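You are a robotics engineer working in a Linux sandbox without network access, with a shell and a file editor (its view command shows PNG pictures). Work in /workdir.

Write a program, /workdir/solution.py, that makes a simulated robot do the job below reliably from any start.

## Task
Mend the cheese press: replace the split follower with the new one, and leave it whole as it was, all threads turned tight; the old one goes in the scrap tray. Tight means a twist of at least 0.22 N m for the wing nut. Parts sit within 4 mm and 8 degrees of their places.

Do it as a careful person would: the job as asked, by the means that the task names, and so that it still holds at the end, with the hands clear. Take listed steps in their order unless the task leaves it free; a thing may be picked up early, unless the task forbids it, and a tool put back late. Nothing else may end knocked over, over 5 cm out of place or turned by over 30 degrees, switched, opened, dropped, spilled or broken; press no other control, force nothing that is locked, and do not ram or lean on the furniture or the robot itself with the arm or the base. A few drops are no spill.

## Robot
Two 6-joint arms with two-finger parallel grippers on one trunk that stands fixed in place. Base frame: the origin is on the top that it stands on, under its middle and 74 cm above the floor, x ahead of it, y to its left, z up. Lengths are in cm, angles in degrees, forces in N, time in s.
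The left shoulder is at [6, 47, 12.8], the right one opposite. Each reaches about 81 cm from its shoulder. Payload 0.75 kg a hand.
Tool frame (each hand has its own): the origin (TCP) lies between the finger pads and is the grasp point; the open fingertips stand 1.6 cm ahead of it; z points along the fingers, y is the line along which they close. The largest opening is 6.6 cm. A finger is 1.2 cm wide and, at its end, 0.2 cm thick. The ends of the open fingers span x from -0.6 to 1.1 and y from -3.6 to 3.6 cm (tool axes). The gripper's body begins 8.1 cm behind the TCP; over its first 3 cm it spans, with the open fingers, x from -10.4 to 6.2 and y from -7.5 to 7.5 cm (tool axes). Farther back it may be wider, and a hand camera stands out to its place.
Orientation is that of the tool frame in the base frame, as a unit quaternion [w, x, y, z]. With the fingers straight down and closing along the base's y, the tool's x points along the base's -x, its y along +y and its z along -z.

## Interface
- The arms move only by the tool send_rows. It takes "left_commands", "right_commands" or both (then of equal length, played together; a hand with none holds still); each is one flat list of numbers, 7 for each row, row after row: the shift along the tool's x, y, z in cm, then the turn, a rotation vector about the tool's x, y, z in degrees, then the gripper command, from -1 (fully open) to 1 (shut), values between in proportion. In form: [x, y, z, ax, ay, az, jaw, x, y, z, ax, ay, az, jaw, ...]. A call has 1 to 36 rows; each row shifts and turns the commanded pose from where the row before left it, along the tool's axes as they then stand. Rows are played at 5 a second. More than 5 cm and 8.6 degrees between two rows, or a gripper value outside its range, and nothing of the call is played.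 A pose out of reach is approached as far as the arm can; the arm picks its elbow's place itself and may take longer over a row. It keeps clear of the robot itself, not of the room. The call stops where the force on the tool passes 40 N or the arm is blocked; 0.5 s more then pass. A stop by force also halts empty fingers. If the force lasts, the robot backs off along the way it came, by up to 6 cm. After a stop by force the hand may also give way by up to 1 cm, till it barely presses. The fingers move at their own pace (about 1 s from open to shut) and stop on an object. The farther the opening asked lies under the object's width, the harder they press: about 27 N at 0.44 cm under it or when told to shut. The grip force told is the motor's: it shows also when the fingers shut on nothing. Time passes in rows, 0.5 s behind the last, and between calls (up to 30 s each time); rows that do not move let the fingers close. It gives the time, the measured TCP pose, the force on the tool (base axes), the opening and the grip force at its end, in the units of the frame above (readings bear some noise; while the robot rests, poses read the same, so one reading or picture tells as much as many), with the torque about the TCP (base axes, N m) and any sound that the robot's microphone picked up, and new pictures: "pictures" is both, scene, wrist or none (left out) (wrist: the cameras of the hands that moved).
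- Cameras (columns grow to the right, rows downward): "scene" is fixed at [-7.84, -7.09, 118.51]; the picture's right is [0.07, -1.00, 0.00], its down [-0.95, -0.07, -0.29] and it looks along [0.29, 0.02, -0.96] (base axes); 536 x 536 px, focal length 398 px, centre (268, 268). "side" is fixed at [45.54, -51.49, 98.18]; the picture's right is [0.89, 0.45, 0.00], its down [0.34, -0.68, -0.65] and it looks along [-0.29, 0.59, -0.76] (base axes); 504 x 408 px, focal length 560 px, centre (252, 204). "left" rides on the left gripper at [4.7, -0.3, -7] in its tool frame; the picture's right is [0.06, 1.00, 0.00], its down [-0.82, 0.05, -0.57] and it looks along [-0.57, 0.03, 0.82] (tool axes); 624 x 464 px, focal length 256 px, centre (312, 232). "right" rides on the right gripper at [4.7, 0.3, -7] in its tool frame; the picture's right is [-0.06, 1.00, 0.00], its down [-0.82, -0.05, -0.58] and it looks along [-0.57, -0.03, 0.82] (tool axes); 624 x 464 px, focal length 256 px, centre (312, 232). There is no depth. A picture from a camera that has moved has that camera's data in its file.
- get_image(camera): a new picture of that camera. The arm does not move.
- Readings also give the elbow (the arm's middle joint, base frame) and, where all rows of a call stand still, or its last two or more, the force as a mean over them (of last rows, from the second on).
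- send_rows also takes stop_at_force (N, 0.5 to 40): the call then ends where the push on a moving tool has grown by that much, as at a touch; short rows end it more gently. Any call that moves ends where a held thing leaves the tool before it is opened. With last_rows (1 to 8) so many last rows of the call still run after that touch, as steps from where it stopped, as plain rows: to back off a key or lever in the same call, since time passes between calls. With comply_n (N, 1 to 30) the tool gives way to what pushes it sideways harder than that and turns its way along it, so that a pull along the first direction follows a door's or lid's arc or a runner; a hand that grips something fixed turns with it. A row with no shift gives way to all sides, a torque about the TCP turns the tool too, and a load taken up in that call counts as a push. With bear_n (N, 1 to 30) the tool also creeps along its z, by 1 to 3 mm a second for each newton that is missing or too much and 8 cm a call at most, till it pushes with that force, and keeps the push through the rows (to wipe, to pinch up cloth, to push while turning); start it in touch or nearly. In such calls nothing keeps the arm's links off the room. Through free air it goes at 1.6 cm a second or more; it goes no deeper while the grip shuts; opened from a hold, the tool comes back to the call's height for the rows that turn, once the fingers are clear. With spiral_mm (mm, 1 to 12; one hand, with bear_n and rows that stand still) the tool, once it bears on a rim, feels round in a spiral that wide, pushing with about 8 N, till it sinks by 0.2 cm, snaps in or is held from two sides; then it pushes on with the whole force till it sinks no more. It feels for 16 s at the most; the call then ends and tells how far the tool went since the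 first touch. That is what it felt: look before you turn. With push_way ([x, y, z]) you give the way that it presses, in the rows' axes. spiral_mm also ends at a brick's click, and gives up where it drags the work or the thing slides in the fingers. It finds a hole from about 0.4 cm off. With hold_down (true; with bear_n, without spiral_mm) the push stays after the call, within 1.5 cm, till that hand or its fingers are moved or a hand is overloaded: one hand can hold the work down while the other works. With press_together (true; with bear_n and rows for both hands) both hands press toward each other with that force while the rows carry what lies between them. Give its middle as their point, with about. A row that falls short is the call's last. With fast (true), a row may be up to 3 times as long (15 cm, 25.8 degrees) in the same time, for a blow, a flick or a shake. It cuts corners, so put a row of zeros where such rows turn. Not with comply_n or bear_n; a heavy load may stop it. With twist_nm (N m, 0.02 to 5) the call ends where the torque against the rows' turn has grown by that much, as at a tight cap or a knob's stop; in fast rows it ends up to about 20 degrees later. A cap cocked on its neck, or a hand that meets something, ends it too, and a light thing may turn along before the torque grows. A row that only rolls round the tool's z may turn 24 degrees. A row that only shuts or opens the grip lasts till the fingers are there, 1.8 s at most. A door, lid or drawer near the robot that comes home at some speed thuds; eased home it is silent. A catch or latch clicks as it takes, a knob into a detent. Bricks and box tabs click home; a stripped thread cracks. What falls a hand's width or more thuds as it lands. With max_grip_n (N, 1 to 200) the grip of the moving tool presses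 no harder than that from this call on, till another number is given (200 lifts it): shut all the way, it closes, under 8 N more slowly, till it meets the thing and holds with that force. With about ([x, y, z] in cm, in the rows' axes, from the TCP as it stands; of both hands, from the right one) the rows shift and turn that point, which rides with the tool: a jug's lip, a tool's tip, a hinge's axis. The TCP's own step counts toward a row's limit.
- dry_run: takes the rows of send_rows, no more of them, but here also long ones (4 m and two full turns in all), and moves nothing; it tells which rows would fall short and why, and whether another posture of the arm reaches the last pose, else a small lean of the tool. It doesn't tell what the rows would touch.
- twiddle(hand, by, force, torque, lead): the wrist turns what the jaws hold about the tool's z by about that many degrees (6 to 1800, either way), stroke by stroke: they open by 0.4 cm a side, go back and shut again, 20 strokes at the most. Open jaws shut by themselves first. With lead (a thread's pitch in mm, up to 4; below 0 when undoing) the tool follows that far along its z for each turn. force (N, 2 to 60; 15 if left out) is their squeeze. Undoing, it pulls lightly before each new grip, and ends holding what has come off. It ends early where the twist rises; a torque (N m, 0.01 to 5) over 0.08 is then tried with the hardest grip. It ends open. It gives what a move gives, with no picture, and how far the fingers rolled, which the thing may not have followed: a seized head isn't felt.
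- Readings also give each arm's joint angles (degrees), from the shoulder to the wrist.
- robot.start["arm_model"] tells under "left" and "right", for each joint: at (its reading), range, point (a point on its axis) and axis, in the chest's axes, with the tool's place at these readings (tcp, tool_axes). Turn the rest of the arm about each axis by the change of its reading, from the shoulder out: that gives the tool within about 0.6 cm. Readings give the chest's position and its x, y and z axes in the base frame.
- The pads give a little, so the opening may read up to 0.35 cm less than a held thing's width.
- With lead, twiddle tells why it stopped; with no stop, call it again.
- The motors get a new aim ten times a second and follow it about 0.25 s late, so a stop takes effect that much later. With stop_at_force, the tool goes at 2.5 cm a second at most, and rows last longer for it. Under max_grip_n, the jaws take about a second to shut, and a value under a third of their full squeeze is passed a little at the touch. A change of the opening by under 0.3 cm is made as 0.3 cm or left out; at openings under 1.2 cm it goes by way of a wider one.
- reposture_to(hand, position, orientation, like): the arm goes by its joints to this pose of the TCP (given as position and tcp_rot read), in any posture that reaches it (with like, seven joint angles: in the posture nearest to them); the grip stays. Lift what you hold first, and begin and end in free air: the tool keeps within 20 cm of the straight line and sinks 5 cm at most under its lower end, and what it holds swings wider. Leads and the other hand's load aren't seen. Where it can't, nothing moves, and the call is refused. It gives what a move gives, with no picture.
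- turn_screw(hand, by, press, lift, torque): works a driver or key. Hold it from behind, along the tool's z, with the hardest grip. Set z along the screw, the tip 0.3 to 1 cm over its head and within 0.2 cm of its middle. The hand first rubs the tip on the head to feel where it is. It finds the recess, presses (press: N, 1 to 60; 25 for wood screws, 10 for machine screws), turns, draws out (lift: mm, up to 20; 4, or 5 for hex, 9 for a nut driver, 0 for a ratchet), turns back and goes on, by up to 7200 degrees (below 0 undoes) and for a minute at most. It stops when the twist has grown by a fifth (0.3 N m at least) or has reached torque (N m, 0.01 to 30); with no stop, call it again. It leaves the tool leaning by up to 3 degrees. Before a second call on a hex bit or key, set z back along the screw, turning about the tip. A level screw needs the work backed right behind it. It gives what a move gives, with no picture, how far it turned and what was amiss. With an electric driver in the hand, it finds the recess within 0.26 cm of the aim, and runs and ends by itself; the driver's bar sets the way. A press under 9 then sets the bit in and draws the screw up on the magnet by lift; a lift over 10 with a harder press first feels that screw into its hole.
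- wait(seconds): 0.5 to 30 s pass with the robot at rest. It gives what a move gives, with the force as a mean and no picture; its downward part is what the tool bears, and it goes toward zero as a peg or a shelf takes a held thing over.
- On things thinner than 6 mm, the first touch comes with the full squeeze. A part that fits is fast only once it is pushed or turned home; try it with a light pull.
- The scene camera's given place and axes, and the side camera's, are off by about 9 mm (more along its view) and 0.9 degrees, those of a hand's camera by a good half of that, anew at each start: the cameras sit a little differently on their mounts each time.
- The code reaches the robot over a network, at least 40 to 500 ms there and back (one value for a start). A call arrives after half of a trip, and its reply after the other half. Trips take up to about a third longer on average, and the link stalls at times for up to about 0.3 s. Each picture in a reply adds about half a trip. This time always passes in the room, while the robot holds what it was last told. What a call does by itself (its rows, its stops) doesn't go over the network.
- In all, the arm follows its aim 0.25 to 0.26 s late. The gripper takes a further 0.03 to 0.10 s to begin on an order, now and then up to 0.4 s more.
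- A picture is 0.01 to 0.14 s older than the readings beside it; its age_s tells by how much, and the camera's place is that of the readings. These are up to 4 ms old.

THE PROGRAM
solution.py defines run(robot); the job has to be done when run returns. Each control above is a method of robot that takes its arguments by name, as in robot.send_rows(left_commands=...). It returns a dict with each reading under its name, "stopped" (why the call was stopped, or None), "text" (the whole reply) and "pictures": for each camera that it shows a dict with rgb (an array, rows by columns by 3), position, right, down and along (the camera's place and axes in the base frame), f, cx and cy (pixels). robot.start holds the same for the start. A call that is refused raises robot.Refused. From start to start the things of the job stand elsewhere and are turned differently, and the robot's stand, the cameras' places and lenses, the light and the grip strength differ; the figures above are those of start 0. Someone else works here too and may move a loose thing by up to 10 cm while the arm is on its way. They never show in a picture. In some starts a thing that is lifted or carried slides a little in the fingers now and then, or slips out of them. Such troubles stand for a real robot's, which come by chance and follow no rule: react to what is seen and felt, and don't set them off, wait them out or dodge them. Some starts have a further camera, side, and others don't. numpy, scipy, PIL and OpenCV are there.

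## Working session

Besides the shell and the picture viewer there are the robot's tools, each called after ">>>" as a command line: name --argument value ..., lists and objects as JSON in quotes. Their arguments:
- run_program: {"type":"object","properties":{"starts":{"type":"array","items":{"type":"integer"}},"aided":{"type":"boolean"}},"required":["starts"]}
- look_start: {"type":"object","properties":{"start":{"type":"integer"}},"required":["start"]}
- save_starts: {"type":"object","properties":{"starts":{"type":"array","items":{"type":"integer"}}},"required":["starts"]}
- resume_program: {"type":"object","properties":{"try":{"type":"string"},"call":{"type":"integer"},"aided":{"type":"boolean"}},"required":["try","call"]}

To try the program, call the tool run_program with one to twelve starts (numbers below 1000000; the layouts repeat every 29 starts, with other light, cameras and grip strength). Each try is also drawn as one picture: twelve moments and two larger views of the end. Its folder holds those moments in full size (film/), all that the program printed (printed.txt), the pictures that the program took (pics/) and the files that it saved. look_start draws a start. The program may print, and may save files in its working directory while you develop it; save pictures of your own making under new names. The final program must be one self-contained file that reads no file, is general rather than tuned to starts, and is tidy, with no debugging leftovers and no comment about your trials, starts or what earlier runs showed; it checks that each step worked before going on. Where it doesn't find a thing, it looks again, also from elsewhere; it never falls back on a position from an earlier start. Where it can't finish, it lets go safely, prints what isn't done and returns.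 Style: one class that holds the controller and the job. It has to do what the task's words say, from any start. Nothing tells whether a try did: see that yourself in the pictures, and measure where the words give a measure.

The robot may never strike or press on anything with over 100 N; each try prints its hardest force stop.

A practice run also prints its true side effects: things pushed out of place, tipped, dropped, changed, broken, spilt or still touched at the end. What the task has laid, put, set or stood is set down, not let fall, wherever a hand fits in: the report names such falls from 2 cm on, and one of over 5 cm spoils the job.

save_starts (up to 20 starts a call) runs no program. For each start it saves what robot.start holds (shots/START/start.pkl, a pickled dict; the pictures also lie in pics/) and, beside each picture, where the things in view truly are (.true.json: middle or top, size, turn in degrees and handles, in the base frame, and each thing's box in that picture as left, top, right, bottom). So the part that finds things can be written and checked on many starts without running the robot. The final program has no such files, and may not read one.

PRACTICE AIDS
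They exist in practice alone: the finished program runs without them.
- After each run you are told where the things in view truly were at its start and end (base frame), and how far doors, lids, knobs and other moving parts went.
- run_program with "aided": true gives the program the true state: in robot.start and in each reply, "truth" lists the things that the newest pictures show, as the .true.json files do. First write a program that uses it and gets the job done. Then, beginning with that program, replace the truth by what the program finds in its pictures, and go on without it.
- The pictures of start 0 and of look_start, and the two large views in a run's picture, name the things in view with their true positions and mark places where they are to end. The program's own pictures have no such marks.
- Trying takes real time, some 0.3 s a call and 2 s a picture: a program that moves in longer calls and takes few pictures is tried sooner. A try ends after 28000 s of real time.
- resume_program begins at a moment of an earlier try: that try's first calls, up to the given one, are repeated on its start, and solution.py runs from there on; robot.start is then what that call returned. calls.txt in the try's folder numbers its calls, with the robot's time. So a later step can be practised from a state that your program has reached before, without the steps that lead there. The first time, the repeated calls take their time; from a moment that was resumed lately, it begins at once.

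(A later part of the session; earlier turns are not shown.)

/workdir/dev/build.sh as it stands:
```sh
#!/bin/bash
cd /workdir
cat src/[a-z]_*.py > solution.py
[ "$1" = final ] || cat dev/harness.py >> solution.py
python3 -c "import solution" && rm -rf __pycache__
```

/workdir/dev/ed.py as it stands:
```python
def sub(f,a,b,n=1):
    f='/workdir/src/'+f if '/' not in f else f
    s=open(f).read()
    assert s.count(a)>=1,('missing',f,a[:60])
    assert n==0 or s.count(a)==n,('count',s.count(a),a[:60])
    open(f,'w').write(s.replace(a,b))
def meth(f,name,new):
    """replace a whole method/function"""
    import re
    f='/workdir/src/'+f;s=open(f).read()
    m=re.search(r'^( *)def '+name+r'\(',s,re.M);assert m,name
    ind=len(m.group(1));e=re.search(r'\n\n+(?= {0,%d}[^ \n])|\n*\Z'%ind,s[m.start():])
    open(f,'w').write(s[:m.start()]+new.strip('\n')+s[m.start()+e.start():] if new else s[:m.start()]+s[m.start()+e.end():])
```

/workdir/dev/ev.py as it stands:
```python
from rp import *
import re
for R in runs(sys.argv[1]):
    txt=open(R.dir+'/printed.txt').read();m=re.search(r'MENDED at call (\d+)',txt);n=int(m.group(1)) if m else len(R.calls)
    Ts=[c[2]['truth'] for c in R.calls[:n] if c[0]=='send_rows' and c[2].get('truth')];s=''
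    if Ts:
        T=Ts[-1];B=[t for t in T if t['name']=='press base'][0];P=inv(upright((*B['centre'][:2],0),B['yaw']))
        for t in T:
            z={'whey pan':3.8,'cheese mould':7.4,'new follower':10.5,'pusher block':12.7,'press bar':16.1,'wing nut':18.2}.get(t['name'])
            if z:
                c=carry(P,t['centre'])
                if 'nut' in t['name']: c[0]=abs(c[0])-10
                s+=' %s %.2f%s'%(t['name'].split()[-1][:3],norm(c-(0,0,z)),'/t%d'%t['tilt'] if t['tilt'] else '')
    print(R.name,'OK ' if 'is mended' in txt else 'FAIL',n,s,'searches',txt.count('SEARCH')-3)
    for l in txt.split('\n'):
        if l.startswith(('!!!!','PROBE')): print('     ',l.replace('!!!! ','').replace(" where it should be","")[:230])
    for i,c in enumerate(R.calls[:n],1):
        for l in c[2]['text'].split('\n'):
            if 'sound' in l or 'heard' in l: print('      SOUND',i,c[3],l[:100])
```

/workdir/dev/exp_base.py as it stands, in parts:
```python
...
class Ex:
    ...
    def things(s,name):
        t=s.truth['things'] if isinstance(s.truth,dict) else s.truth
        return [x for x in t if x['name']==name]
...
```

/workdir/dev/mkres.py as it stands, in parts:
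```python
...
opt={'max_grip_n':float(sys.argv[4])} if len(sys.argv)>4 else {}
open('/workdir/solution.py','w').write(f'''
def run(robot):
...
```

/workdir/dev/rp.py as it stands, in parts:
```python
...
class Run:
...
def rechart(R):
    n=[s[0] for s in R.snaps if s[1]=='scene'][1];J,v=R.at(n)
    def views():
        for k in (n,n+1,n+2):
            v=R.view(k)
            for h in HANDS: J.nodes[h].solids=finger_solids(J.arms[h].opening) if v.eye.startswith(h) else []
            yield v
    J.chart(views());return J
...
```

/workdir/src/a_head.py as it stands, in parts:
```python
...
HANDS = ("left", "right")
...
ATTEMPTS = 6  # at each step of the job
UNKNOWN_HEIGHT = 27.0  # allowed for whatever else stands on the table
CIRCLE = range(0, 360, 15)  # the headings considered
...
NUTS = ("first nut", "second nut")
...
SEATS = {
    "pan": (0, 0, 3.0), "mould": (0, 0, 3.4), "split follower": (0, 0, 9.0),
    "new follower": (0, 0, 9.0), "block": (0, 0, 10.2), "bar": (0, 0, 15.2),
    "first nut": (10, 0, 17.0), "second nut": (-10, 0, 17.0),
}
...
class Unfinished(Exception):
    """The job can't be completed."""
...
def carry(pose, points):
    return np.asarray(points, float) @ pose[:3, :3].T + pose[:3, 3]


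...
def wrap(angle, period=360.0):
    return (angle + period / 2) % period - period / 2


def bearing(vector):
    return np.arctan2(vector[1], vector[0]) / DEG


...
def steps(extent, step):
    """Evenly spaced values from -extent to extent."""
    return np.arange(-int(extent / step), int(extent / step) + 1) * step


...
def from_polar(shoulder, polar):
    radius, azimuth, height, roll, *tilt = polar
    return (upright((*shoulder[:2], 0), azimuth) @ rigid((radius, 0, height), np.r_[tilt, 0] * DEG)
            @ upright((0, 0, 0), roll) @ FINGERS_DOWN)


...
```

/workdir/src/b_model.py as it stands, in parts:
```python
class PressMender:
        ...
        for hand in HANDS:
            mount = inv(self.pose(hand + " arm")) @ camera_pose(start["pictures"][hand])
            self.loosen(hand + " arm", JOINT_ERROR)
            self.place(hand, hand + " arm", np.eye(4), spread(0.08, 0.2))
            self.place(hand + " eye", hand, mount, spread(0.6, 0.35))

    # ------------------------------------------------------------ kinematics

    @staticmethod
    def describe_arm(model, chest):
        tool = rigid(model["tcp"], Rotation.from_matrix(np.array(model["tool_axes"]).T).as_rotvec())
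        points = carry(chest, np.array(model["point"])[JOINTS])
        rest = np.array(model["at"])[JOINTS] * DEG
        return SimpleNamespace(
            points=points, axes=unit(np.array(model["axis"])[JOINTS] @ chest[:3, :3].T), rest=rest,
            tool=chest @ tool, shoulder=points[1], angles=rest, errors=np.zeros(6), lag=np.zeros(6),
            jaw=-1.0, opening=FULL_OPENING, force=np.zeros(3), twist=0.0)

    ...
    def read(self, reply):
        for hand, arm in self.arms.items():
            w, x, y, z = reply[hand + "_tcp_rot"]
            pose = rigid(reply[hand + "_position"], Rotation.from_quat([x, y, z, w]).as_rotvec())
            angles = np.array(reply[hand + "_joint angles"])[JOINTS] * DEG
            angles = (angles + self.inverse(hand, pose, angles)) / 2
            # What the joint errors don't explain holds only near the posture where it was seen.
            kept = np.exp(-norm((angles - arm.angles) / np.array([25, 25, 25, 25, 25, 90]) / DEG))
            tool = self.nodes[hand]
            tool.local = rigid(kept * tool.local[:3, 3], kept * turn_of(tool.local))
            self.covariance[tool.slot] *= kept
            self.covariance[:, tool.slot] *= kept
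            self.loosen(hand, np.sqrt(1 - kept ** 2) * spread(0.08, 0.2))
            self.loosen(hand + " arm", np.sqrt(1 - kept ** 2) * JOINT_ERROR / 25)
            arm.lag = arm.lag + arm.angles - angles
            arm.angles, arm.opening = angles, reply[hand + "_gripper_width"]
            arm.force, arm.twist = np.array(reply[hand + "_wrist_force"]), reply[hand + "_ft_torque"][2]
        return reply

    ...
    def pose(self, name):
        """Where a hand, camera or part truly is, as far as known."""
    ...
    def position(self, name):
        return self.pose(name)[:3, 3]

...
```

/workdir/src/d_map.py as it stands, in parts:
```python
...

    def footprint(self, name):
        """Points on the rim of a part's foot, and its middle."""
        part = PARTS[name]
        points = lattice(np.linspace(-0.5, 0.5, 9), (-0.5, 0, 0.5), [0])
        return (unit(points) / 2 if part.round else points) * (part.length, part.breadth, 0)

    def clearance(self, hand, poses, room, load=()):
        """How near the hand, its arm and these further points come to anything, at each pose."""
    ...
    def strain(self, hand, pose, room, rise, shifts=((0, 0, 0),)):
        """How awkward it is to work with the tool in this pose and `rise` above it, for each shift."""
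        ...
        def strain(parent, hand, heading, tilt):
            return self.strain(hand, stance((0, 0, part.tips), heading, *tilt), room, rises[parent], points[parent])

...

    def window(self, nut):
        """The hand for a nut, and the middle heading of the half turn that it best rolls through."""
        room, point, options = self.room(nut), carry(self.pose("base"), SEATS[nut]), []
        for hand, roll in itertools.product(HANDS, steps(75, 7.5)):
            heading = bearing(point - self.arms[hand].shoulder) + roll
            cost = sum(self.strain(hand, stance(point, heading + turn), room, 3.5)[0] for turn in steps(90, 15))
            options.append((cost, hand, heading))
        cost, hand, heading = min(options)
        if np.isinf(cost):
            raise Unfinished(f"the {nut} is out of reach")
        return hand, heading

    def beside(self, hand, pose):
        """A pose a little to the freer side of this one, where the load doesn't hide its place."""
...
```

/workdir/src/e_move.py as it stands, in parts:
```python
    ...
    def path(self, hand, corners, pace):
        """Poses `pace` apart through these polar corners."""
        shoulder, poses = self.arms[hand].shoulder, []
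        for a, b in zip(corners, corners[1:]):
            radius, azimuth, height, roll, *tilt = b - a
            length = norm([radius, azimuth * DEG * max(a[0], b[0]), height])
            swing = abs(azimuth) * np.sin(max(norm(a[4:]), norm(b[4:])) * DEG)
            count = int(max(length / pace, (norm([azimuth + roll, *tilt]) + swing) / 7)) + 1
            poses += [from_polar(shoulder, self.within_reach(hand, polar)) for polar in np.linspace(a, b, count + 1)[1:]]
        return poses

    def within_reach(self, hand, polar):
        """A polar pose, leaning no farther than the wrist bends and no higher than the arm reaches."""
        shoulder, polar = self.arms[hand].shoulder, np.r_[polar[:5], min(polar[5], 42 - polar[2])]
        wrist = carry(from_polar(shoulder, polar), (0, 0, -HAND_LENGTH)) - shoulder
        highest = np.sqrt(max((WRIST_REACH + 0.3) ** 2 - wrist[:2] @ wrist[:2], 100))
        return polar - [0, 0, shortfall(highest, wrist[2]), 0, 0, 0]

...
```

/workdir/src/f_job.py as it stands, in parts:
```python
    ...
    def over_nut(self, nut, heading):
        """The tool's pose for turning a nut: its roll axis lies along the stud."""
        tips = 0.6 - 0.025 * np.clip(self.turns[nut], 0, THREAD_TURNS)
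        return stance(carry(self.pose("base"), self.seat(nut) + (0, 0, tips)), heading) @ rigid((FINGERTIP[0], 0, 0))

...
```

View /tmp/a.png

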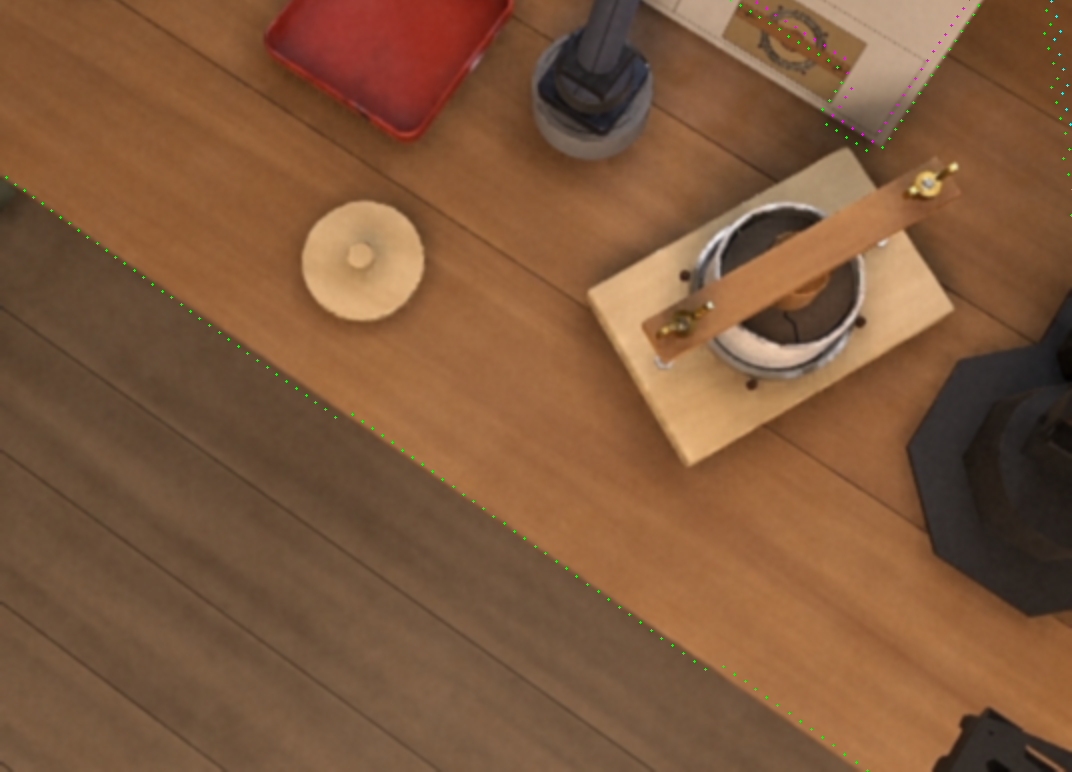

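```bash
cd /workdir/dev; export OMP_NUM_THREADS=1; cat /tmp/pl10.txt | cut -c1-220; grep -h -A12 '"leaflet"' ../shots/*/pics/*scene*.true.json 2>/dev/null | tr -d ' \n' | cut -c1-600; cat > q.py <<'E'
from ed import *
sub('a_head.py','UNKNOWN_HEIGHT = 27.0','UNKNOWN_HEIGHT = 26.0')
meth('d_map.py','window','''
    def window(self, nut):
        """The hand for a nut, and the middle heading of the half turn that is least in the way of things."""
        room, options, blocked = self.room(nut), [], 300
        for hand, roll in itertools.product(HANDS, steps(75, 7.5)):
            heading = bearing(carry(self.pose("base"), SEATS[nut]) - self.arms[hand].shoulder) + roll
            costs = [self.strain(hand, self.over_nut(nut, heading + turn), room, 3)[0] for turn in steps(90, 15)]
            options.append((np.minimum(costs, blocked).mean(), hand, heading))
        cost, hand, heading = min(options)
        if cost > blocked / 2:
            raise Unfinished(f"the {nut} is out of reach")
        return hand, heading
''')
E
python3 q.py; cat > q.py <<'E'
from rp import *
import multiprocessing as mp
cv2.setNumThreads(1)
def one(d):
    R=Run(d.split('/')[-1]);n=[s[0] for s in R.snaps if 'straddle' in s[2]]
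    if not n: return ''
    J=rechart(R);out='%2d %s'%(int(d.split('start')[-1])%29,R.name)
    for nut in NUTS:
      for t in (0,6):
        J.turns[nut]=t;h,m=J.window(nut);room=J.room(nut)
        g=min(J.clearance(h,J.over_nut(nut,m+t)[None],room)[0] for t in steps(90,15));c=max(J.strain(h,J.over_nut(nut,m+t),room,3)[0] for t in steps(90,15))
        out+=' | %s%d gap %.1f c%.0f'%(h[0],wrap(m-bearing(J.position(nut)-J.arms[h].shoulder)),g,c)
    return out
ds=[d for d in glob.glob('/workdir/runs/0[12]*') if glob.glob(d+'/log.pkl') and d.split('/')[-1]>'015' and int(d.split('start')[-1])%29 in (0,8,10,15,21,22,23,2,4,14)]
with mp.Pool(2) as p: print(*sorted(p.map(one,ds)),sep='\n')
E
timeout 550 python3 q.py
```

```text
multiprocessing.pool.RemoteTraceback: 
"""
Traceback (most recent call last):
  File "/workdir/dev/pl.py", line 15, in one
    h,m=J.window(nut);out.append('%s%d'%(h[0],wrap(m-bearing(J.position(nut)-J.arms[h].shoulder))))
        ~~~~~~~~^^^^^
  File "<string>", line 961, in window
rp.Unfinished: the second nut is out of reach
"""

The above exception was the direct cause of the following exception:

Traceback (most recent call last):
  File "/workdir/dev/pl.py", line 37, in <module>
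    with mp.Pool(2) as p: print(*p.map(one,ks),sep='\n')
                                 ~~~~~^^^^^^^^
rp.Unfinished: the second nut is out of reach
{"time_s":0.0,"things":[{"name":"pressbase","centre":[1.3,-20.8,9.3],"size":[25.0,16.0,18.5],"yaw":-98.0,"tilt":0,"foot_top_z":[0.0,18.5],"box":[65,174,214,316]},{"name":"wheypan","centre":[1.3,-20.8,3.8],"size":[13.2,13.2,1.6],"yaw":-98.0,"tilt":0,"foot_top_z":[3.0,4.6],"box":[103,211,173,275]},{"name":"cheesemould","centre":[1.3,-20.8,7.4],"size":[11.2,11.2,8.0],"yaw":-98.0,"tilt":0,"foot_top_z":[3.4,11.4],"box":[98,199,167,269]},{"name":"newfollower","centre":[-16.8,10.6,1.6],"size":[10.0,10.0,3.1],"yaw":40.0,"tilt":0,"foot_top_z":[0.0,3.1],"box":[299,233,351,284]},{"name":"pusherblock","ce
 0 015_start29 | l0 gap 7.3 c1 | l0 gap 7.7 c1 | l-7 gap 3.5 c2 | l-7 gap 3.8 c1
 0 017_start29 | l0 gap 7.3 c1 | l0 gap 7.7 c1 | l-7 gap 3.5 c2 | l0 gap 3.7 c2
 0 018_start29 | l0 gap 7.3 c1 | l0 gap 7.7 c1 | l-7 gap 3.5 c2 | l0 gap 3.7 c2
 0 019_start29 | l0 gap 7.3 c1 | l0 gap 7.7 c1 | l-7 gap 3.5 c2 | l0 gap 3.7 c2
 0 021_start87 | l0 gap 7.3 c1 | l0 gap 7.7 c1 | l15 gap 3.7 c2 | l0 gap 3.9 c1
 2 016_start60 | l0 gap 7.3 c1 | l0 gap 7.9 c1 | r0 gap 6.3 c2 | r0 gap 6.3 c2
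 2 018_start31 | r0 gap 6.3 c2 | r0 gap 6.3 c2 | l0 gap 7.3 c1 | l0 gap 7.9 c1
 2 019_start31 | r0 gap 6.3 c2 | r0 gap 6.3 c2 | l0 gap 7.3 c1 | l0 gap 7.9 c1
 2 021_start89 | r0 gap 6.3 c2 | r0 gap 6.3 c2 | l0 gap 7.3 c1 | l0 gap 7.9 c1
 4 016_start62 | l0 gap 6.4 c1 | l0 gap 6.4 c2 | r0 gap 7.2 c1 | r0 gap 7.3 c1
 4 018_start33 | r0 gap 7.0 c1 | r0 gap 7.1 c1 | l0 gap 6.4 c2 | l0 gap 6.4 c2
 4 019_start33 | r0 gap 7.1 c1 | r0 gap 7.2 c1 | l0 gap 6.4 c2 | l0 gap 6.4 c2
 4 020_start33 | r0 gap 6.9 c1 | r0 gap 7.1 c1 | l0 gap 6.4 c2 | l0 gap 6.4 c2
 8 015_start37 | l0 gap 7.3 c1 | l0 gap 7.8 c1 | l15 gap 4.4 c1 | l15 gap 4.4 c1
 8 017_start37 | l0 gap 7.3 c1 | l0 gap 7.8 c1 | l14 gap 4.4 c1 | l14 gap 4.4 c1
 8 021_start95 | l0 gap 7.3 c1 | l0 gap 7.8 c1 | l67 gap 2.9 c9 | l52 gap 2.5 c8
10 015_start39 | r-75 gap 1.0 c33 | r-75 gap 1.2 c28 | r0 gap 5.1 c1 | r0 gap 5.3 c1
10 020_start39 | r0 gap 5.2 c1 | r0 gap 5.3 c1 | r-75 gap 1.0 c33 | r-75 gap 1.2 c29
14 015_start43 | l0 gap 5.8 c2 | l0 gap 5.9 c2 | r0 gap 7.3 c1 | r0 gap 7.9 c1
14 017_start43 | l0 gap 6.0 c2 | l0 gap 6.1 c2 | r0 gap 7.3 c1 | r0 gap 7.9 c1
14 018_start43 | l0 gap 5.8 c2 | l0 gap 5.9 c2 | r0 gap 7.3 c1 | r0 gap 7.9 c1
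14 019_start43 | l0 gap 6.0 c2 | l0 gap 6.1 c2 | r0 gap 7.3 c1 | r0 gap 7.9 c1
14 020_start43 | l0 gap 6.0 c2 | l0 gap 6.2 c2 | r0 gap 7.3 c1 | r0 gap 7.9 c1
14 029_start101 | l0 gap 5.5 c2 | l0 gap 5.7 c2 | r0 gap 7.3 c1 | r0 gap 7.9 c1
15 015_start44 | l67 gap 3.5 c6 | l60 gap 3.0 c5 | l0 gap 7.3 c1 | l0 gap 7.9 c1
15 017_start44 | l67 gap 3.5 c6 | l60 gap 3.0 c5 | l0 gap 7.3 c1 | l0 gap 7.9 c1
15 021_start102 | l0 gap 7.3 c1 | l0 gap 7.9 c1 | l67 gap 3.6 c6 | l45 gap 2.9 c5
21 029_start108 | l0 gap 7.3 c1 | l0 gap 7.9 c1 | l75 gap 1.3 c26 | l75 gap 1.5 c22
22 016_start51 | l0 gap 7.0 c1 | l0 gap 7.0 c1 | l45 gap 3.7 c4 | l45 gap 4.0 c4
22 018_start51 | l0 gap 7.0 c1 | l0 gap 7.0 c1 | l45 gap 3.7 c4 | l45 gap 4.0 c4
22 020_start51 | l0 gap 7.1 c1 | l0 gap 7.0 c1 | l45 gap 3.8 c4 | l45 gap 4.1 c4
22 029_start109 | l0 gap 7.0 c1 | l0 gap 7.0 c1 | l0 gap 4.4 c1 | l0 gap 4.6 c1
23 016_start52 | l0 gap 5.0 c1 | l0 gap 5.0 c1 | l67 gap 2.0 c14 | l67 gap 2.1 c12
23 029_start110 | l0 gap 5.0 c1 | l0 gap 5.0 c1 | l67 gap 2.0 c14 | l67 gap 2.1 c13
```

```bash
cd /workdir/dev; export OMP_NUM_THREADS=1; cat > q.py <<'E'
from ed import *
sub('b_model.py','force=np.zeros(3), twist=0.0)','force=np.zeros(3))')
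sub('b_model.py','''            arm.force, arm.twist = np.array(reply[hand + "_wrist_force"]), reply[hand + "_ft_torque"][2]''','''            arm.force = np.array(reply[hand + "_wrist_force"])''')
E
python3 q.py; ./build.sh final; cd ..; awk 'length>120{print FILENAME": "FNR": "length}' src/*.py; cat > dev/unused.py <<'E'
import re,ast,collections
s=open('/workdir/solution.py').read();t=ast.parse(s)
c=collections.Counter(re.findall(r'[A-Za-z_]\w*',re.sub(r'""".*?"""|#[^\n]*','',s,flags=re.S)))
for n in ast.walk(t):
    if isinstance(n,(ast.FunctionDef,ast.ClassDef)) and c[n.name]<2: print('def',n.name)
    if isinstance(n,ast.Name) and isinstance(n.ctx,ast.Store) and c[n.id]<2: print('name',n.id)
    if isinstance(n,ast.alias) and c[n.asname or n.name]<2: print('import',n.name)
    if isinstance(n,ast.FunctionDef):
        st={x.id for x in ast.walk(n) if isinstance(x,ast.Name) and isinstance(x.ctx,ast.Store)}|{a.arg for a in n.args.args}
        ld={x.id for x in ast.walk(n) if isinstance(x,ast.Name) and isinstance(x.ctx,ast.Load)}
        if st-ld-{'_'}: print(n.name,'unused',st-ld-{'_'})
E
python3 dev/unused.py; wc solution.py; cd dev; timeout 500 python3 pl.py 21 9 10 23
```

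```text
src/e_move.py: 75: 121
def __init__
footprint unused {'self'}
 1483  9295 79105 solution.py
21 l0 l75 fir:l0/0m6 sec:l6/0m4 bar:l0/0m4 blo:l0/1m4 spl:l1/0m3:r3/0 new:lL7,7/3 blo:l1/0 bar:l0/0 fir:l9/0 sec:l0/2 44s
 9 l0 l0 fir:l0/0m8 sec:l4/0m6 bar:l0/0m5 blo:l0/1m4 spl:rL21,19/9 new:rL14,5/inf blo:l2/0 bar:l0/0 fir:l0/0 sec:l0/4 48s
10 r0 r-75 fir:r0/0m6 sec:r3/0m6 bar:r7/0m6 blo:r2/0m6 spl:r2/2m2:lL21,34/9 new:l1/18m2:r30/6 blo:r0/2 bar:r0/7 fir:r0/0 sec:r0/2 83s
23 l0 l67 fir:l0/0m6 sec:l7/1m8 bar:l0/0m5 blo:l0/0m3 spl:l1/0m3:rL7,5/3 new:l1/1 blo:l0/0 bar:l0/0 fir:l0/0 sec:l1/0 59s
```

```bash
cd /workdir/dev; export OMP_NUM_THREADS=1; cat > q.py <<'E'
from ed import *
sub('d_map.py','    def footprint(self, name):','    @staticmethod\n    def footprint(name):')
sub('e_move.py','''            poses += [from_polar(shoulder, self.within_reach(hand, polar)) for polar in np.linspace(a, b, count + 1)[1:]]
        return poses
''','''            way += list(np.linspace(a, b, count + 1)[1:])
        return [from_polar(self.arms[hand].shoulder, self.within_reach(hand, polar)) for polar in way]
''')
sub('e_move.py','''        shoulder, poses = self.arms[hand].shoulder, []
        for a, b in zip(corners''','''        way = []
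        for a, b in zip(corners''')
E
python3 q.py; ./build.sh; rm -rf ../src_bak_030; cp -r ../src ../src_bak_030; M=10 nohup python3 pl.py > /tmp/pl10.txt 2>&1 &
```

```text
(no output)
```

>>> run_program --starts '[108,137,126,125,124,139,138,116,131,128,142,155]' --aided true

```text
start 108: the program ran to its end; ended at 1115 s after 593 calls; force stops 0; side effects: none; picture: runs/030_start108/film.png
truly, at the start (base frame, cm): press base middle [6.8, 21.6, 9.3], turned 154.0 degrees; whey pan middle [6.8, 21.6, 3.8], turned 154.0 degrees; cheese mould middle [6.8, 21.6, 7.4], turned 154.0 degrees; new follower middle [22.1, -7.8, 1.6], turned -91.0 degrees; pusher block middle [6.8, 21.6, 12.7], turned 154.0 degrees; press bar middle [6.8, 21.6, 16.1], turned 154.0 degrees; wing nut middle [15.7, 17.2, 18.2], turned 154.0 degrees; wing nut middle [-2.2, 26.0, 18.2], turned 154.0 degrees; split follower middle [6.8, 21.6, 10.5], turned 154.0 degrees; scrap top [4.0, -18.0, 0.4], turned 90.0 degrees
truly, at the end (base frame, cm): press base middle [6.8, 21.8, 9.3], turned 155.0 degrees; whey pan middle [6.8, 21.8, 3.8], turned 155.0 degrees; cheese mould middle [6.8, 21.7, 7.4], turned 155.0 degrees; new follower middle [6.7, 21.7, 10.5], turned -75.0 degrees; pusher block middle [6.8, 21.7, 12.7], turned 136.0 degrees; press bar middle [6.9, 21.7, 16.1], turned 155.0 degrees; wing nut middle [15.9, 17.5, 18.2], turned -70.0 degrees; wing nut middle [-2.2, 26.0, 18.2], turned -63.0 degrees; split follower middle [4.0, -18.2, 2.0], turned -167.0 degrees; scrap top [4.0, -18.0, 0.4], turned 90.0 degrees

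start 137: the program ran to its end; ended at 1052 s after 584 calls; force stops 0; side effects: none; picture: runs/030_start137/film.png
truly, at the start (base frame, cm): press base middle [6.8, 21.6, 9.3], turned 154.0 degrees; whey pan middle [6.8, 21.6, 3.8], turned 154.0 degrees; cheese mould middle [6.8, 21.6, 7.4], turned 154.0 degrees; new follower middle [22.1, -7.8, 1.6], turned -91.0 degrees; pusher block middle [6.8, 21.6, 12.7], turned 154.0 degrees; press bar middle [6.8, 21.6, 16.1], turned 154.0 degrees; wing nut middle [15.7, 17.2, 18.2], turned 154.0 degrees; wing nut middle [-2.2, 26.0, 18.2], turned 154.0 degrees; split follower middle [6.8, 21.6, 10.5], turned 154.0 degrees; scrap top [4.0, -18.0, 0.4], turned 90.0 degrees
truly, at the end (base frame, cm): press base middle [6.8, 21.7, 9.3], turned 153.0 degrees; whey pan middle [6.7, 21.7, 3.8], turned 153.0 degrees; cheese mould middle [6.7, 21.7, 7.4], turned 153.0 degrees; new follower middle [6.6, 21.7, 10.5], turned -77.0 degrees; pusher block middle [6.7, 21.7, 12.7], turned 134.0 degrees; press bar middle [6.7, 21.6, 16.1], turned 153.0 degrees; wing nut middle [15.7, 17.2, 18.2], turned -71.0 degrees; wing nut middle [-2.2, 26.2, 18.2], turned -66.0 degrees; split follower middle [4.0, -18.2, 2.0], turned -31.0 degrees; scrap top [4.0, -18.0, 0.4], turned 90.0 degrees

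start 126: the program ran to its end; ended at 568 s after 294 calls; force stops 0; side effects: none; picture: runs/030_start126/film.png
truly, at the start (base frame, cm): press base middle [1.3, -20.8, 9.3], turned -98.0 degrees; whey pan middle [1.3, -20.8, 3.8], turned -98.0 degrees; cheese mould middle [1.3, -20.8, 7.4], turned -98.0 degrees; new follower middle [-16.8, 10.6, 1.6], turned 40.0 degrees; pusher block middle [1.3, -20.8, 12.7], turned -98.0 degrees; press bar middle [1.3, -20.8, 16.1], turned -98.0 degrees; wing nut middle [2.6, -10.9, 18.2], turned -98.0 degrees; wing nut middle [0.0, -30.7, 18.2], turned -98.0 degrees; split follower middle [1.3, -20.8, 10.5], turned -98.0 degrees; scrap top [1.0, 23.0, 0.4], turned -90.0 degrees; leaflet middle [24.8, 19.2, 13.3], turned -94.0 degrees
truly, at the end (base frame, cm): press base middle [1.3, -20.8, 9.3], turned -98.0 degrees; whey pan middle [1.3, -20.8, 3.8], turned -98.0 degrees; cheese mould middle [1.3, -20.8, 7.4], turned -98.0 degrees; new follower middle [-16.8, 10.6, 1.6], turned 40.0 degrees; pusher block middle [23.3, -39.1, 2.5], turned -150.0 degrees; press bar middle [19.3, -21.2, 0.9], turned -105.0 degrees; wing nut middle [25.3, -29.2, 1.2], turned 75.0 degrees; wing nut middle [28.2, -20.1, 1.2], turned 60.0 degrees; split follower middle [-14.7, -4.0, 1.6], turned -30.0 degrees; scrap top [1.0, 23.0, 0.4], turned -90.0 degrees; scrap tray middle [1.0, 23.0, 1.3], turned -90.0 degrees; leaflet middle [24.8, 19.2, 13.3], turned -94.0 degrees

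start 125: the program ran to its end; ended at 1023 s after 555 calls; force stops 0; side effects: none; picture: runs/030_start125/film.png
truly, at the start (base frame, cm): press base middle [16.5, 10.5, 9.3], turned 89.0 degrees; whey pan middle [16.5, 10.5, 3.8], turned 89.0 degrees; cheese mould middle [16.5, 10.5, 7.4], turned 89.0 degrees; new follower middle [25.0, -14.1, 1.6], turned 83.0 degrees; pusher block middle [16.5, 10.5, 12.7], turned 89.0 degrees; press bar middle [16.5, 10.5, 16.1], turned 89.0 degrees; wing nut middle [16.4, 0.5, 18.2], turned 89.0 degrees; wing nut middle [16.7, 20.5, 18.2], turned 89.0 degrees; split follower middle [16.5, 10.5, 10.5], turned 89.0 degrees; scrap top [4.0, -18.0, 0.4], turned 90.0 degrees
truly, at the end (base frame, cm): press base middle [16.5, 10.5, 9.3], turned 89.0 degrees; whey pan middle [16.5, 10.5, 3.8], turned 89.0 degrees; cheese mould middle [16.5, 10.5, 7.4], turned 89.0 degrees; new follower middle [16.5, 10.4, 10.5], turned 83.0 degrees; pusher block middle [16.5, 10.2, 12.7], turned 150.0 degrees; press bar middle [16.5, 10.5, 16.1], turned 89.0 degrees; wing nut middle [16.3, 0.5, 18.2], turned 164.0 degrees; wing nut middle [16.7, 20.5, 18.2], turned -70.0 degrees; split follower middle [4.0, -18.7, 2.0], turned 135.0 degrees; scrap top [4.0, -18.0, 0.4], turned 90.0 degrees

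start 124: the program ran to its end; ended at 1106 s after 563 calls; force stops 0; side effects: none; picture: runs/030_start124/film.png
truly, at the start (base frame, cm): press base middle [9.8, 20.5, 9.3], turned 26.0 degrees; whey pan middle [9.8, 20.5, 3.8], turned 26.0 degrees; cheese mould middle [9.8, 20.5, 7.4], turned 26.0 degrees; new follower middle [20.4, -2.0, 1.6], turned 10.0 degrees; pusher block middle [9.8, 20.5, 12.7], turned 26.0 degrees; press bar middle [9.8, 20.5, 16.1], turned 26.0 degrees; wing nut middle [0.7, 16.2, 18.2], turned 26.0 degrees; wing nut middle [18.8, 24.8, 18.2], turned 26.0 degrees; split follower middle [9.8, 20.5, 10.5], turned 26.0 degrees; scrap top [4.0, -18.0, 0.4], turned 90.0 degrees
truly, at the end (base frame, cm): press base middle [9.7, 20.7, 9.3], turned 26.0 degrees; whey pan middle [9.7, 20.6, 3.8], turned 26.0 degrees; cheese mould middle [9.7, 20.6, 7.4], turned 26.0 degrees; new follower middle [9.8, 20.6, 10.5], turned -69.0 degrees; pusher block middle [9.7, 20.6, 12.7], turned 32.0 degrees; press bar middle [9.7, 20.6, 16.1], turned 26.0 degrees; wing nut middle [0.8, 16.3, 18.2], turned 111.0 degrees; wing nut middle [18.7, 25.1, 18.2], turned 109.0 degrees; split follower middle [3.4, -18.5, 2.0], turned 132.0 degrees; scrap top [4.0, -18.0, 0.4], turned 90.0 degrees

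start 139: the program ran to its end; ended at 1076 s after 565 calls; force stops 0; side effects: none; picture: runs/030_start139/film.png
truly, at the start (base frame, cm): press base middle [6.3, 21.6, 9.3], turned 60.0 degrees; whey pan middle [6.3, 21.6, 3.8], turned 60.0 degrees; cheese mould middle [6.3, 21.6, 7.4], turned 60.0 degrees; new follower middle [17.1, -1.8, 1.6], turned 155.0 degrees; pusher block middle [6.3, 21.6, 12.7], turned 60.0 degrees; press bar middle [6.3, 21.6, 16.1], turned 60.0 degrees; wing nut middle [1.3, 13.0, 18.2], turned 60.0 degrees; wing nut middle [11.4, 30.3, 18.2], turned 60.0 degrees; split follower middle [6.3, 21.6, 10.5], turned 60.0 degrees; scrap top [4.0, -18.0, 0.4], turned 90.0 degrees
truly, at the end (base frame, cm): press base middle [6.3, 21.8, 9.3], turned 60.0 degrees; whey pan middle [6.3, 21.8, 3.8], turned 60.0 degrees; cheese mould middle [6.3, 21.8, 7.4], turned 60.0 degrees; new follower middle [6.2, 21.8, 10.5], turned 110.0 degrees; pusher block middle [6.2, 21.8, 12.7], turned 120.0 degrees; press bar middle [6.2, 21.7, 16.1], turned 60.0 degrees; wing nut middle [1.3, 13.1, 18.2], turned -121.0 degrees; wing nut middle [11.3, 30.5, 18.2], turned 111.0 degrees; split follower middle [3.9, -18.5, 2.0], turned 89.0 degrees; scrap top [4.0, -18.0, 0.4], turned 90.0 degrees

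start 138: the program ran to its end; ended at 1082 s after 574 calls; force stops 0; side effects: none; picture: runs/030_start138/film.png
truly, at the start (base frame, cm): press base middle [10.9, 26.2, 9.3], turned 32.0 degrees; whey pan middle [10.9, 26.2, 3.8], turned 32.0 degrees; cheese mould middle [10.9, 26.2, 7.4], turned 32.0 degrees; new follower middle [20.2, 4.0, 1.6], turned 87.0 degrees; pusher block middle [10.9, 26.2, 12.7], turned 32.0 degrees; press bar middle [10.9, 26.2, 16.1], turned 32.0 degrees; wing nut middle [2.5, 20.8, 18.2], turned 32.0 degrees; wing nut middle [19.4, 31.5, 18.2], turned 32.0 degrees; split follower middle [10.9, 26.2, 10.5], turned 32.0 degrees; scrap top [4.0, -18.0, 0.4], turned 90.0 degrees
truly, at the end (base frame, cm): press base middle [10.9, 26.4, 9.3], turned 32.0 degrees; whey pan middle [10.9, 26.4, 3.8], turned 32.0 degrees; cheese mould middle [10.9, 26.4, 7.4], turned 32.0 degrees; new follower middle [10.9, 26.5, 10.5], turned 41.0 degrees; pusher block middle [10.9, 26.4, 12.7], turned -14.0 degrees; press bar middle [10.8, 26.4, 16.1], turned 32.0 degrees; wing nut middle [2.5, 21.1, 18.2], turned 36.0 degrees; wing nut middle [19.4, 31.8, 18.2], turned 128.0 degrees; split follower middle [4.0, -18.1, 2.0], turned 88.0 degrees; scrap top [4.0, -18.0, 0.4], turned 90.0 degrees

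start 116: the program ran to its end; ended at 1019 s after 567 calls; force stops 0; side effects: none; picture: runs/030_start116/film.png
truly, at the start (base frame, cm): press base middle [10.6, 21.1, 9.3], turned 28.0 degrees; whey pan middle [10.6, 21.1, 3.8], turned 28.0 degrees; cheese mould middle [10.6, 21.1, 7.4], turned 28.0 degrees; new follower middle [25.0, -5.3, 1.6], turned -116.0 degrees; pusher block middle [10.6, 21.1, 12.7], turned 28.0 degrees; press bar middle [10.6, 21.1, 16.1], turned 28.0 degrees; wing nut middle [1.8, 16.3, 18.2], turned 28.0 degrees; wing nut middle [19.4, 25.8, 18.2], turned 28.0 degrees; split follower middle [10.6, 21.1, 10.5], turned 28.0 degrees; scrap top [4.0, -18.0, 0.4], turned 90.0 degrees
truly, at the end (base frame, cm): press base middle [10.5, 21.3, 9.3], turned 28.0 degrees; whey pan middle [10.5, 21.3, 3.8], turned 28.0 degrees; cheese mould middle [10.5, 21.3, 7.4], turned 28.0 degrees; new follower middle [10.5, 21.3, 10.5], turned -161.0 degrees; pusher block middle [10.5, 21.3, 12.7], turned 74.0 degrees; press bar middle [10.5, 21.3, 16.1], turned 29.0 degrees; wing nut middle [1.7, 16.5, 18.2], turned 41.0 degrees; wing nut middle [19.3, 26.0, 18.2], turned 122.0 degrees; split follower middle [4.1, -17.9, 2.0], turned 162.0 degrees; scrap top [4.0, -18.0, 0.4], turned 90.0 degrees

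start 131: the program ran to its end; ended at 1096 s after 587 calls; force stops 0; side effects: none; picture: runs/030_start131/film.png
truly, at the start (base frame, cm): press base middle [11.2, 22.1, 9.3], turned 158.0 degrees; whey pan middle [11.2, 22.1, 3.8], turned 158.0 degrees; cheese mould middle [11.2, 22.1, 7.4], turned 158.0 degrees; new follower middle [25.2, -22.9, 1.6], turned -75.0 degrees; pusher block middle [11.2, 22.1, 12.7], turned 158.0 degrees; press bar middle [11.2, 22.1, 16.1], turned 158.0 degrees; wing nut middle [20.5, 18.4, 18.2], turned 158.0 degrees; wing nut middle [2.0, 25.9, 18.2], turned 158.0 degrees; split follower middle [11.2, 22.1, 10.5], turned 158.0 degrees; scrap top [4.0, -18.0, 0.4], turned 90.0 degrees
truly, at the end (base frame, cm): press base middle [11.3, 22.3, 9.3], turned 158.0 degrees; whey pan middle [11.3, 22.3, 3.8], turned 158.0 degrees; cheese mould middle [11.3, 22.3, 7.4], turned 158.0 degrees; new follower middle [11.3, 22.3, 10.5], turned -91.0 degrees; pusher block middle [11.3, 22.3, 12.7], turned 151.0 degrees; press bar middle [11.3, 22.3, 16.1], turned 158.0 degrees; wing nut middle [20.6, 18.6, 18.2], turned -66.0 degrees; wing nut middle [2.0, 26.0, 18.2], turned -140.0 degrees; split follower middle [4.0, -18.3, 2.0], turned -163.0 degrees; scrap top [4.0, -18.0, 0.4], turned 90.0 degrees

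start 128: the program ran to its end; ended at 1107 s after 585 calls; force stops 0; side effects: none; picture: runs/030_start128/film.png
truly, at the start (base frame, cm): press base middle [19.0, -6.1, 9.3], turned -71.0 degrees; whey pan middle [19.0, -6.1, 3.8], turned -71.0 degrees; cheese mould middle [19.0, -6.1, 7.4], turned -71.0 degrees; new follower middle [1.8, 20.3, 1.6], turned 123.0 degrees; pusher block middle [19.0, -6.1, 12.7], turned -71.0 degrees; press bar middle [19.0, -6.1, 16.1], turned -71.0 degrees; wing nut middle [15.6, 3.3, 18.2], turned -71.0 degrees; wing nut middle [22.3, -15.5, 18.2], turned -71.0 degrees; split follower middle [19.0, -6.1, 10.5], turned -71.0 degrees; scrap top [21.0, 23.0, 0.4], turned -90.0 degrees; leaflet middle [46.5, 5.5, 13.3], turned -84.0 degrees; scrap tray middle [21.0, 23.0, 1.3], turned -90.0 degrees
truly, at the end (base frame, cm): press base middle [19.0, -6.1, 9.3], turned -70.0 degrees; whey pan middle [19.0, -6.1, 3.8], turned -70.0 degrees; cheese mould middle [19.0, -6.1, 7.4], turned -70.0 degrees; new follower middle [19.0, -6.1, 10.5], turned 138.0 degrees; pusher block middle [19.0, -6.1, 12.7], turned -29.0 degrees; press bar middle [19.1, -6.1, 16.1], turned -71.0 degrees; wing nut middle [15.7, 3.3, 18.2], turned 32.0 degrees; wing nut middle [22.4, -15.5, 18.2], turned 51.0 degrees; split follower middle [21.1, 23.0, 2.0], turned -29.0 degrees; scrap top [21.0, 23.0, 0.4], turned -90.0 degrees; scrap tray middle [21.0, 23.0, 1.3], turned -90.0 degrees

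start 142: the program ran to its end; ended at 1159 s after 606 calls; force stops 0; side effects: none; picture: runs/030_start142/film.png
truly, at the start (base frame, cm): press base middle [19.3, -5.4, 9.3], turned -111.0 degrees; whey pan middle [19.3, -5.4, 3.8], turned -111.0 degrees; cheese mould middle [19.3, -5.4, 7.4], turned -111.0 degrees; new follower middle [2.4, 19.4, 1.6], turned 58.0 degrees; pusher block middle [19.3, -5.4, 12.7], turned -111.0 degrees; press bar middle [19.3, -5.4, 16.1], turned -111.0 degrees; wing nut middle [22.8, 4.0, 18.2], turned -111.0 degrees; wing nut middle [15.7, -14.7, 18.2], turned -111.0 degrees; split follower middle [19.3, -5.4, 10.5], turned -111.0 degrees; scrap top [21.0, 23.0, 0.4], turned -90.0 degrees; scrap tray middle [21.0, 23.0, 1.3], turned -90.0 degrees; leaflet middle [49.0, 10.1, 13.3], turned -85.0 degrees
truly, at the end (base frame, cm): press base middle [19.3, -5.3, 9.3], turned -111.0 degrees; whey pan middle [19.3, -5.3, 3.8], turned -111.0 degrees; cheese mould middle [19.3, -5.1, 7.4], turned -112.0 degrees; new follower middle [19.4, -5.3, 10.5], turned 103.0 degrees; pusher block middle [19.3, -5.2, 12.7], turned -109.0 degrees; press bar middle [19.3, -5.3, 16.1], turned -111.0 degrees; wing nut middle [22.8, 4.1, 18.2], turned -50.0 degrees; wing nut middle [15.7, -14.6, 18.2], turned -24.0 degrees; split follower middle [21.2, 23.0, 2.0], turned -91.0 degrees; scrap top [21.0, 23.0, 0.4], turned -90.0 degrees; scrap tray middle [21.0, 23.0, 1.3], turned -90.0 degrees

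start 155: the program ran to its end; ended at 542 s after 271 calls; force stops 0; side effects: none; picture: runs/030_start155/film.png
truly, at the start (base frame, cm): press base middle [1.3, -20.8, 9.3], turned -98.0 degrees; whey pan middle [1.3, -20.8, 3.8], turned -98.0 degrees; cheese mould middle [1.3, -20.8, 7.4], turned -98.0 degrees; new follower middle [-16.8, 10.6, 1.6], turned 40.0 degrees; pusher block middle [1.3, -20.8, 12.7], turned -98.0 degrees; press bar middle [1.3, -20.8, 16.1], turned -98.0 degrees; wing nut middle [2.6, -10.9, 18.2], turned -98.0 degrees; wing nut middle [0.0, -30.7, 18.2], turned -98.0 degrees; split follower middle [1.3, -20.8, 10.5], turned -98.0 degrees; scrap top [1.0, 23.0, 0.4], turned -90.0 degrees; leaflet middle [24.8, 19.2, 13.3], turned -94.0 degrees
truly, at the end (base frame, cm): press base middle [1.3, -20.8, 9.3], turned -98.0 degrees; whey pan middle [1.3, -20.8, 3.8], turned -98.0 degrees; cheese mould middle [1.3, -20.8, 7.4], turned -98.0 degrees; new follower middle [-16.8, 10.6, 1.6], turned 40.0 degrees; pusher block middle [23.3, -39.1, 2.5], turned -150.0 degrees; press bar middle [19.3, -21.0, 0.9], turned -105.0 degrees; wing nut middle [25.3, -29.1, 1.2], turned 75.0 degrees; wing nut middle [28.3, -19.9, 1.2], turned 60.0 degrees; split follower middle [-16.6, -3.3, 1.6], turned -59.0 degrees; scrap top [1.0, 23.0, 0.4], turned -90.0 degrees; leaflet middle [24.8, 19.2, 13.3], turned -94.0 degrees; scrap tray middle [1.0, 23.0, 1.3], turned -90.0 degrees
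```

```bash
cd /workdir/dev; export OMP_NUM_THREADS=1; python3 ev.py '030*'; for r in 030_start126 030_start155 020_start39; do grep "TAKE" ../runs/$r/printed.txt | tail -n +5 | head -8| cut -c1-150; echo; done; cut -c1-200 /tmp/pl10.txt | grep "NOPLAN\|LOOP\|rror"
```

```text
030_start108 OK  593  pan 0.00 mou 0.10 fol 0.14 blo 0.10 bar 0.14 nut 0.08 nut 0.07 searches 9
      Setback 318 the block isn't seen
030_start116 OK  567  pan 0.00 mou 0.00 fol 0.00 blo 0.00 bar 0.00 nut 0.11 nut 0.03 searches 4
030_start124 OK  563  pan 0.10 mou 0.10 fol 0.14 blo 0.10 bar 0.10 nut 0.09 nut 0.02 searches 7
030_start125 OK  555  pan 0.00 mou 0.00 fol 0.10 blo 0.30 bar 0.00 nut 0.03 nut 0.03 searches 2
030_start126 FAIL 294  pan 0.00 mou 0.00 fol 37.32 blo 30.38 bar 23.56 nut 30.59 nut 32.01 searches 2
      Setback 257 the split follower doesn't go down into its place
      Setback 266 the split follower doesn't go down into its place
      Setback 268 the right hand was held up on its way
      Setback 270 the right hand was held up on its way
      Setback 272 the right hand was held up on its way
      Setback 274 the right hand was held up on its way
      Unfinished 274 the right hand was held up on its way
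      Setback 294 the right hand was held up on its way
030_start128 OK  585  pan 0.00 mou 0.00 fol 0.00 blo 0.00 bar 0.10 nut 0.12 nut 0.02 searches 4
030_start131 OK  587  pan 0.00 mou 0.00 fol 0.00 blo 0.00 bar 0.00 nut 0.05 nut 0.05 searches 4
030_start137 OK  584  pan 0.10 mou 0.10 fol 0.20 blo 0.10 bar 0.14 nut 0.04 nut 0.10 searches 3
030_start138 OK  574  pan 0.00 mou 0.00 fol 0.10 blo 0.00 bar 0.10 nut 0.08 nut 0.10 searches 3
030_start139 OK  565  pan 0.00 mou 0.00 fol 0.10 blo 0.10 bar 0.14 nut 0.04 nut 0.04 searches 8
030_start142 OK  606  pan 0.00 mou 0.20 fol 0.10 blo 0.10 bar 0.00 nut 0.11 nut 0.04 searches 13
      Setback 244 the block isn't seen
      Setback 315 the block isn't seen
030_start155 FAIL 271  pan 0.00 mou 0.00 fol 37.32 blo 30.38 bar 23.56 nut 30.60 nut 32.03 searches 2
      Setback 258 the right hand was held up on its way
      Setback 261 the right hand was held up on its way
      Setback 263 the right hand was held up on its way
      Setback 265 the right hand was held up on its way
      Setback 267 the right hand was held up on its way
      Setback 269 the right hand was held up on its way
      Unfinished 269 the right hand was held up on its way
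      Setback 271 the right hand was held up on its way
TAKE 239 split follower ('right', 30, 7) (7, 0) to None [-15.  -3.   0.] tilt 0

TAKE 236 split follower ('right', 330, 0) (0, 0) to None [-17.  -3.   0.] tilt 0
TAKE 256 split follower ('left', 150, 7) (7, 0) to tray [-0.   0.   0.4] tilt 0
TAKE 260 split follower ('left', 180, 7) (7, 0) to tray [-0.   0.   0.4] tilt 0
TAKE 262 split follower ('left', 0, 0) (0, 0) to tray [-0.   0.   0.4] tilt 0
TAKE 264 split follower ('left', 105, 0) (0, 0) to tray [-0.   0.   0.4] tilt 0
TAKE 266 split follower ('left', 210, 0) (0, 0) to tray [-0.   0.   0.4] tilt 0
TAKE 268 split follower ('left', 330, 0) (0, 0) to tray [-0.   0.   0.4] tilt 0

TAKE 239 split follower ('right', 210, 0) (0, 0) to None [ 17. -11.   0.] tilt 0
TAKE 260 split follower ('left', 255, 21) (21, 0) to tray [0.  0.  0.4] tilt 0
TAKE 283 new follower ('left', 195, 21) (21, 0) to None [ 17. -11.   0.] tilt 0
TAKE 302 new follower ('right', 150, 0) (0, 0) to base [-0.  0.  9.] tilt 0
TAKE 331 block ('right', 195, 0) (0, 0) to base [-0.   0.  10.2] tilt 0
TAKE 355 bar ('right', 180, 0) (0, 0) to base [ 0.   0.  15.2] tilt 0
TAKE 380 first nut ('right', 0, 0) (0, 0) to base [10.    0.   17.75] tilt 0
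TAKE 467 second nut ('right', 0, 0) (0, 0) to base [-10.     0.    17.75] tilt 0

14 l0 r0 fir:l2/0m6 sec:r0/0m5 bar:r0/0m5 blo:r0/0m6 spl:lL14,9/5 new:lL-14,5/22 blo:r0/0 bar:r16/0 fir NOPLAN
```

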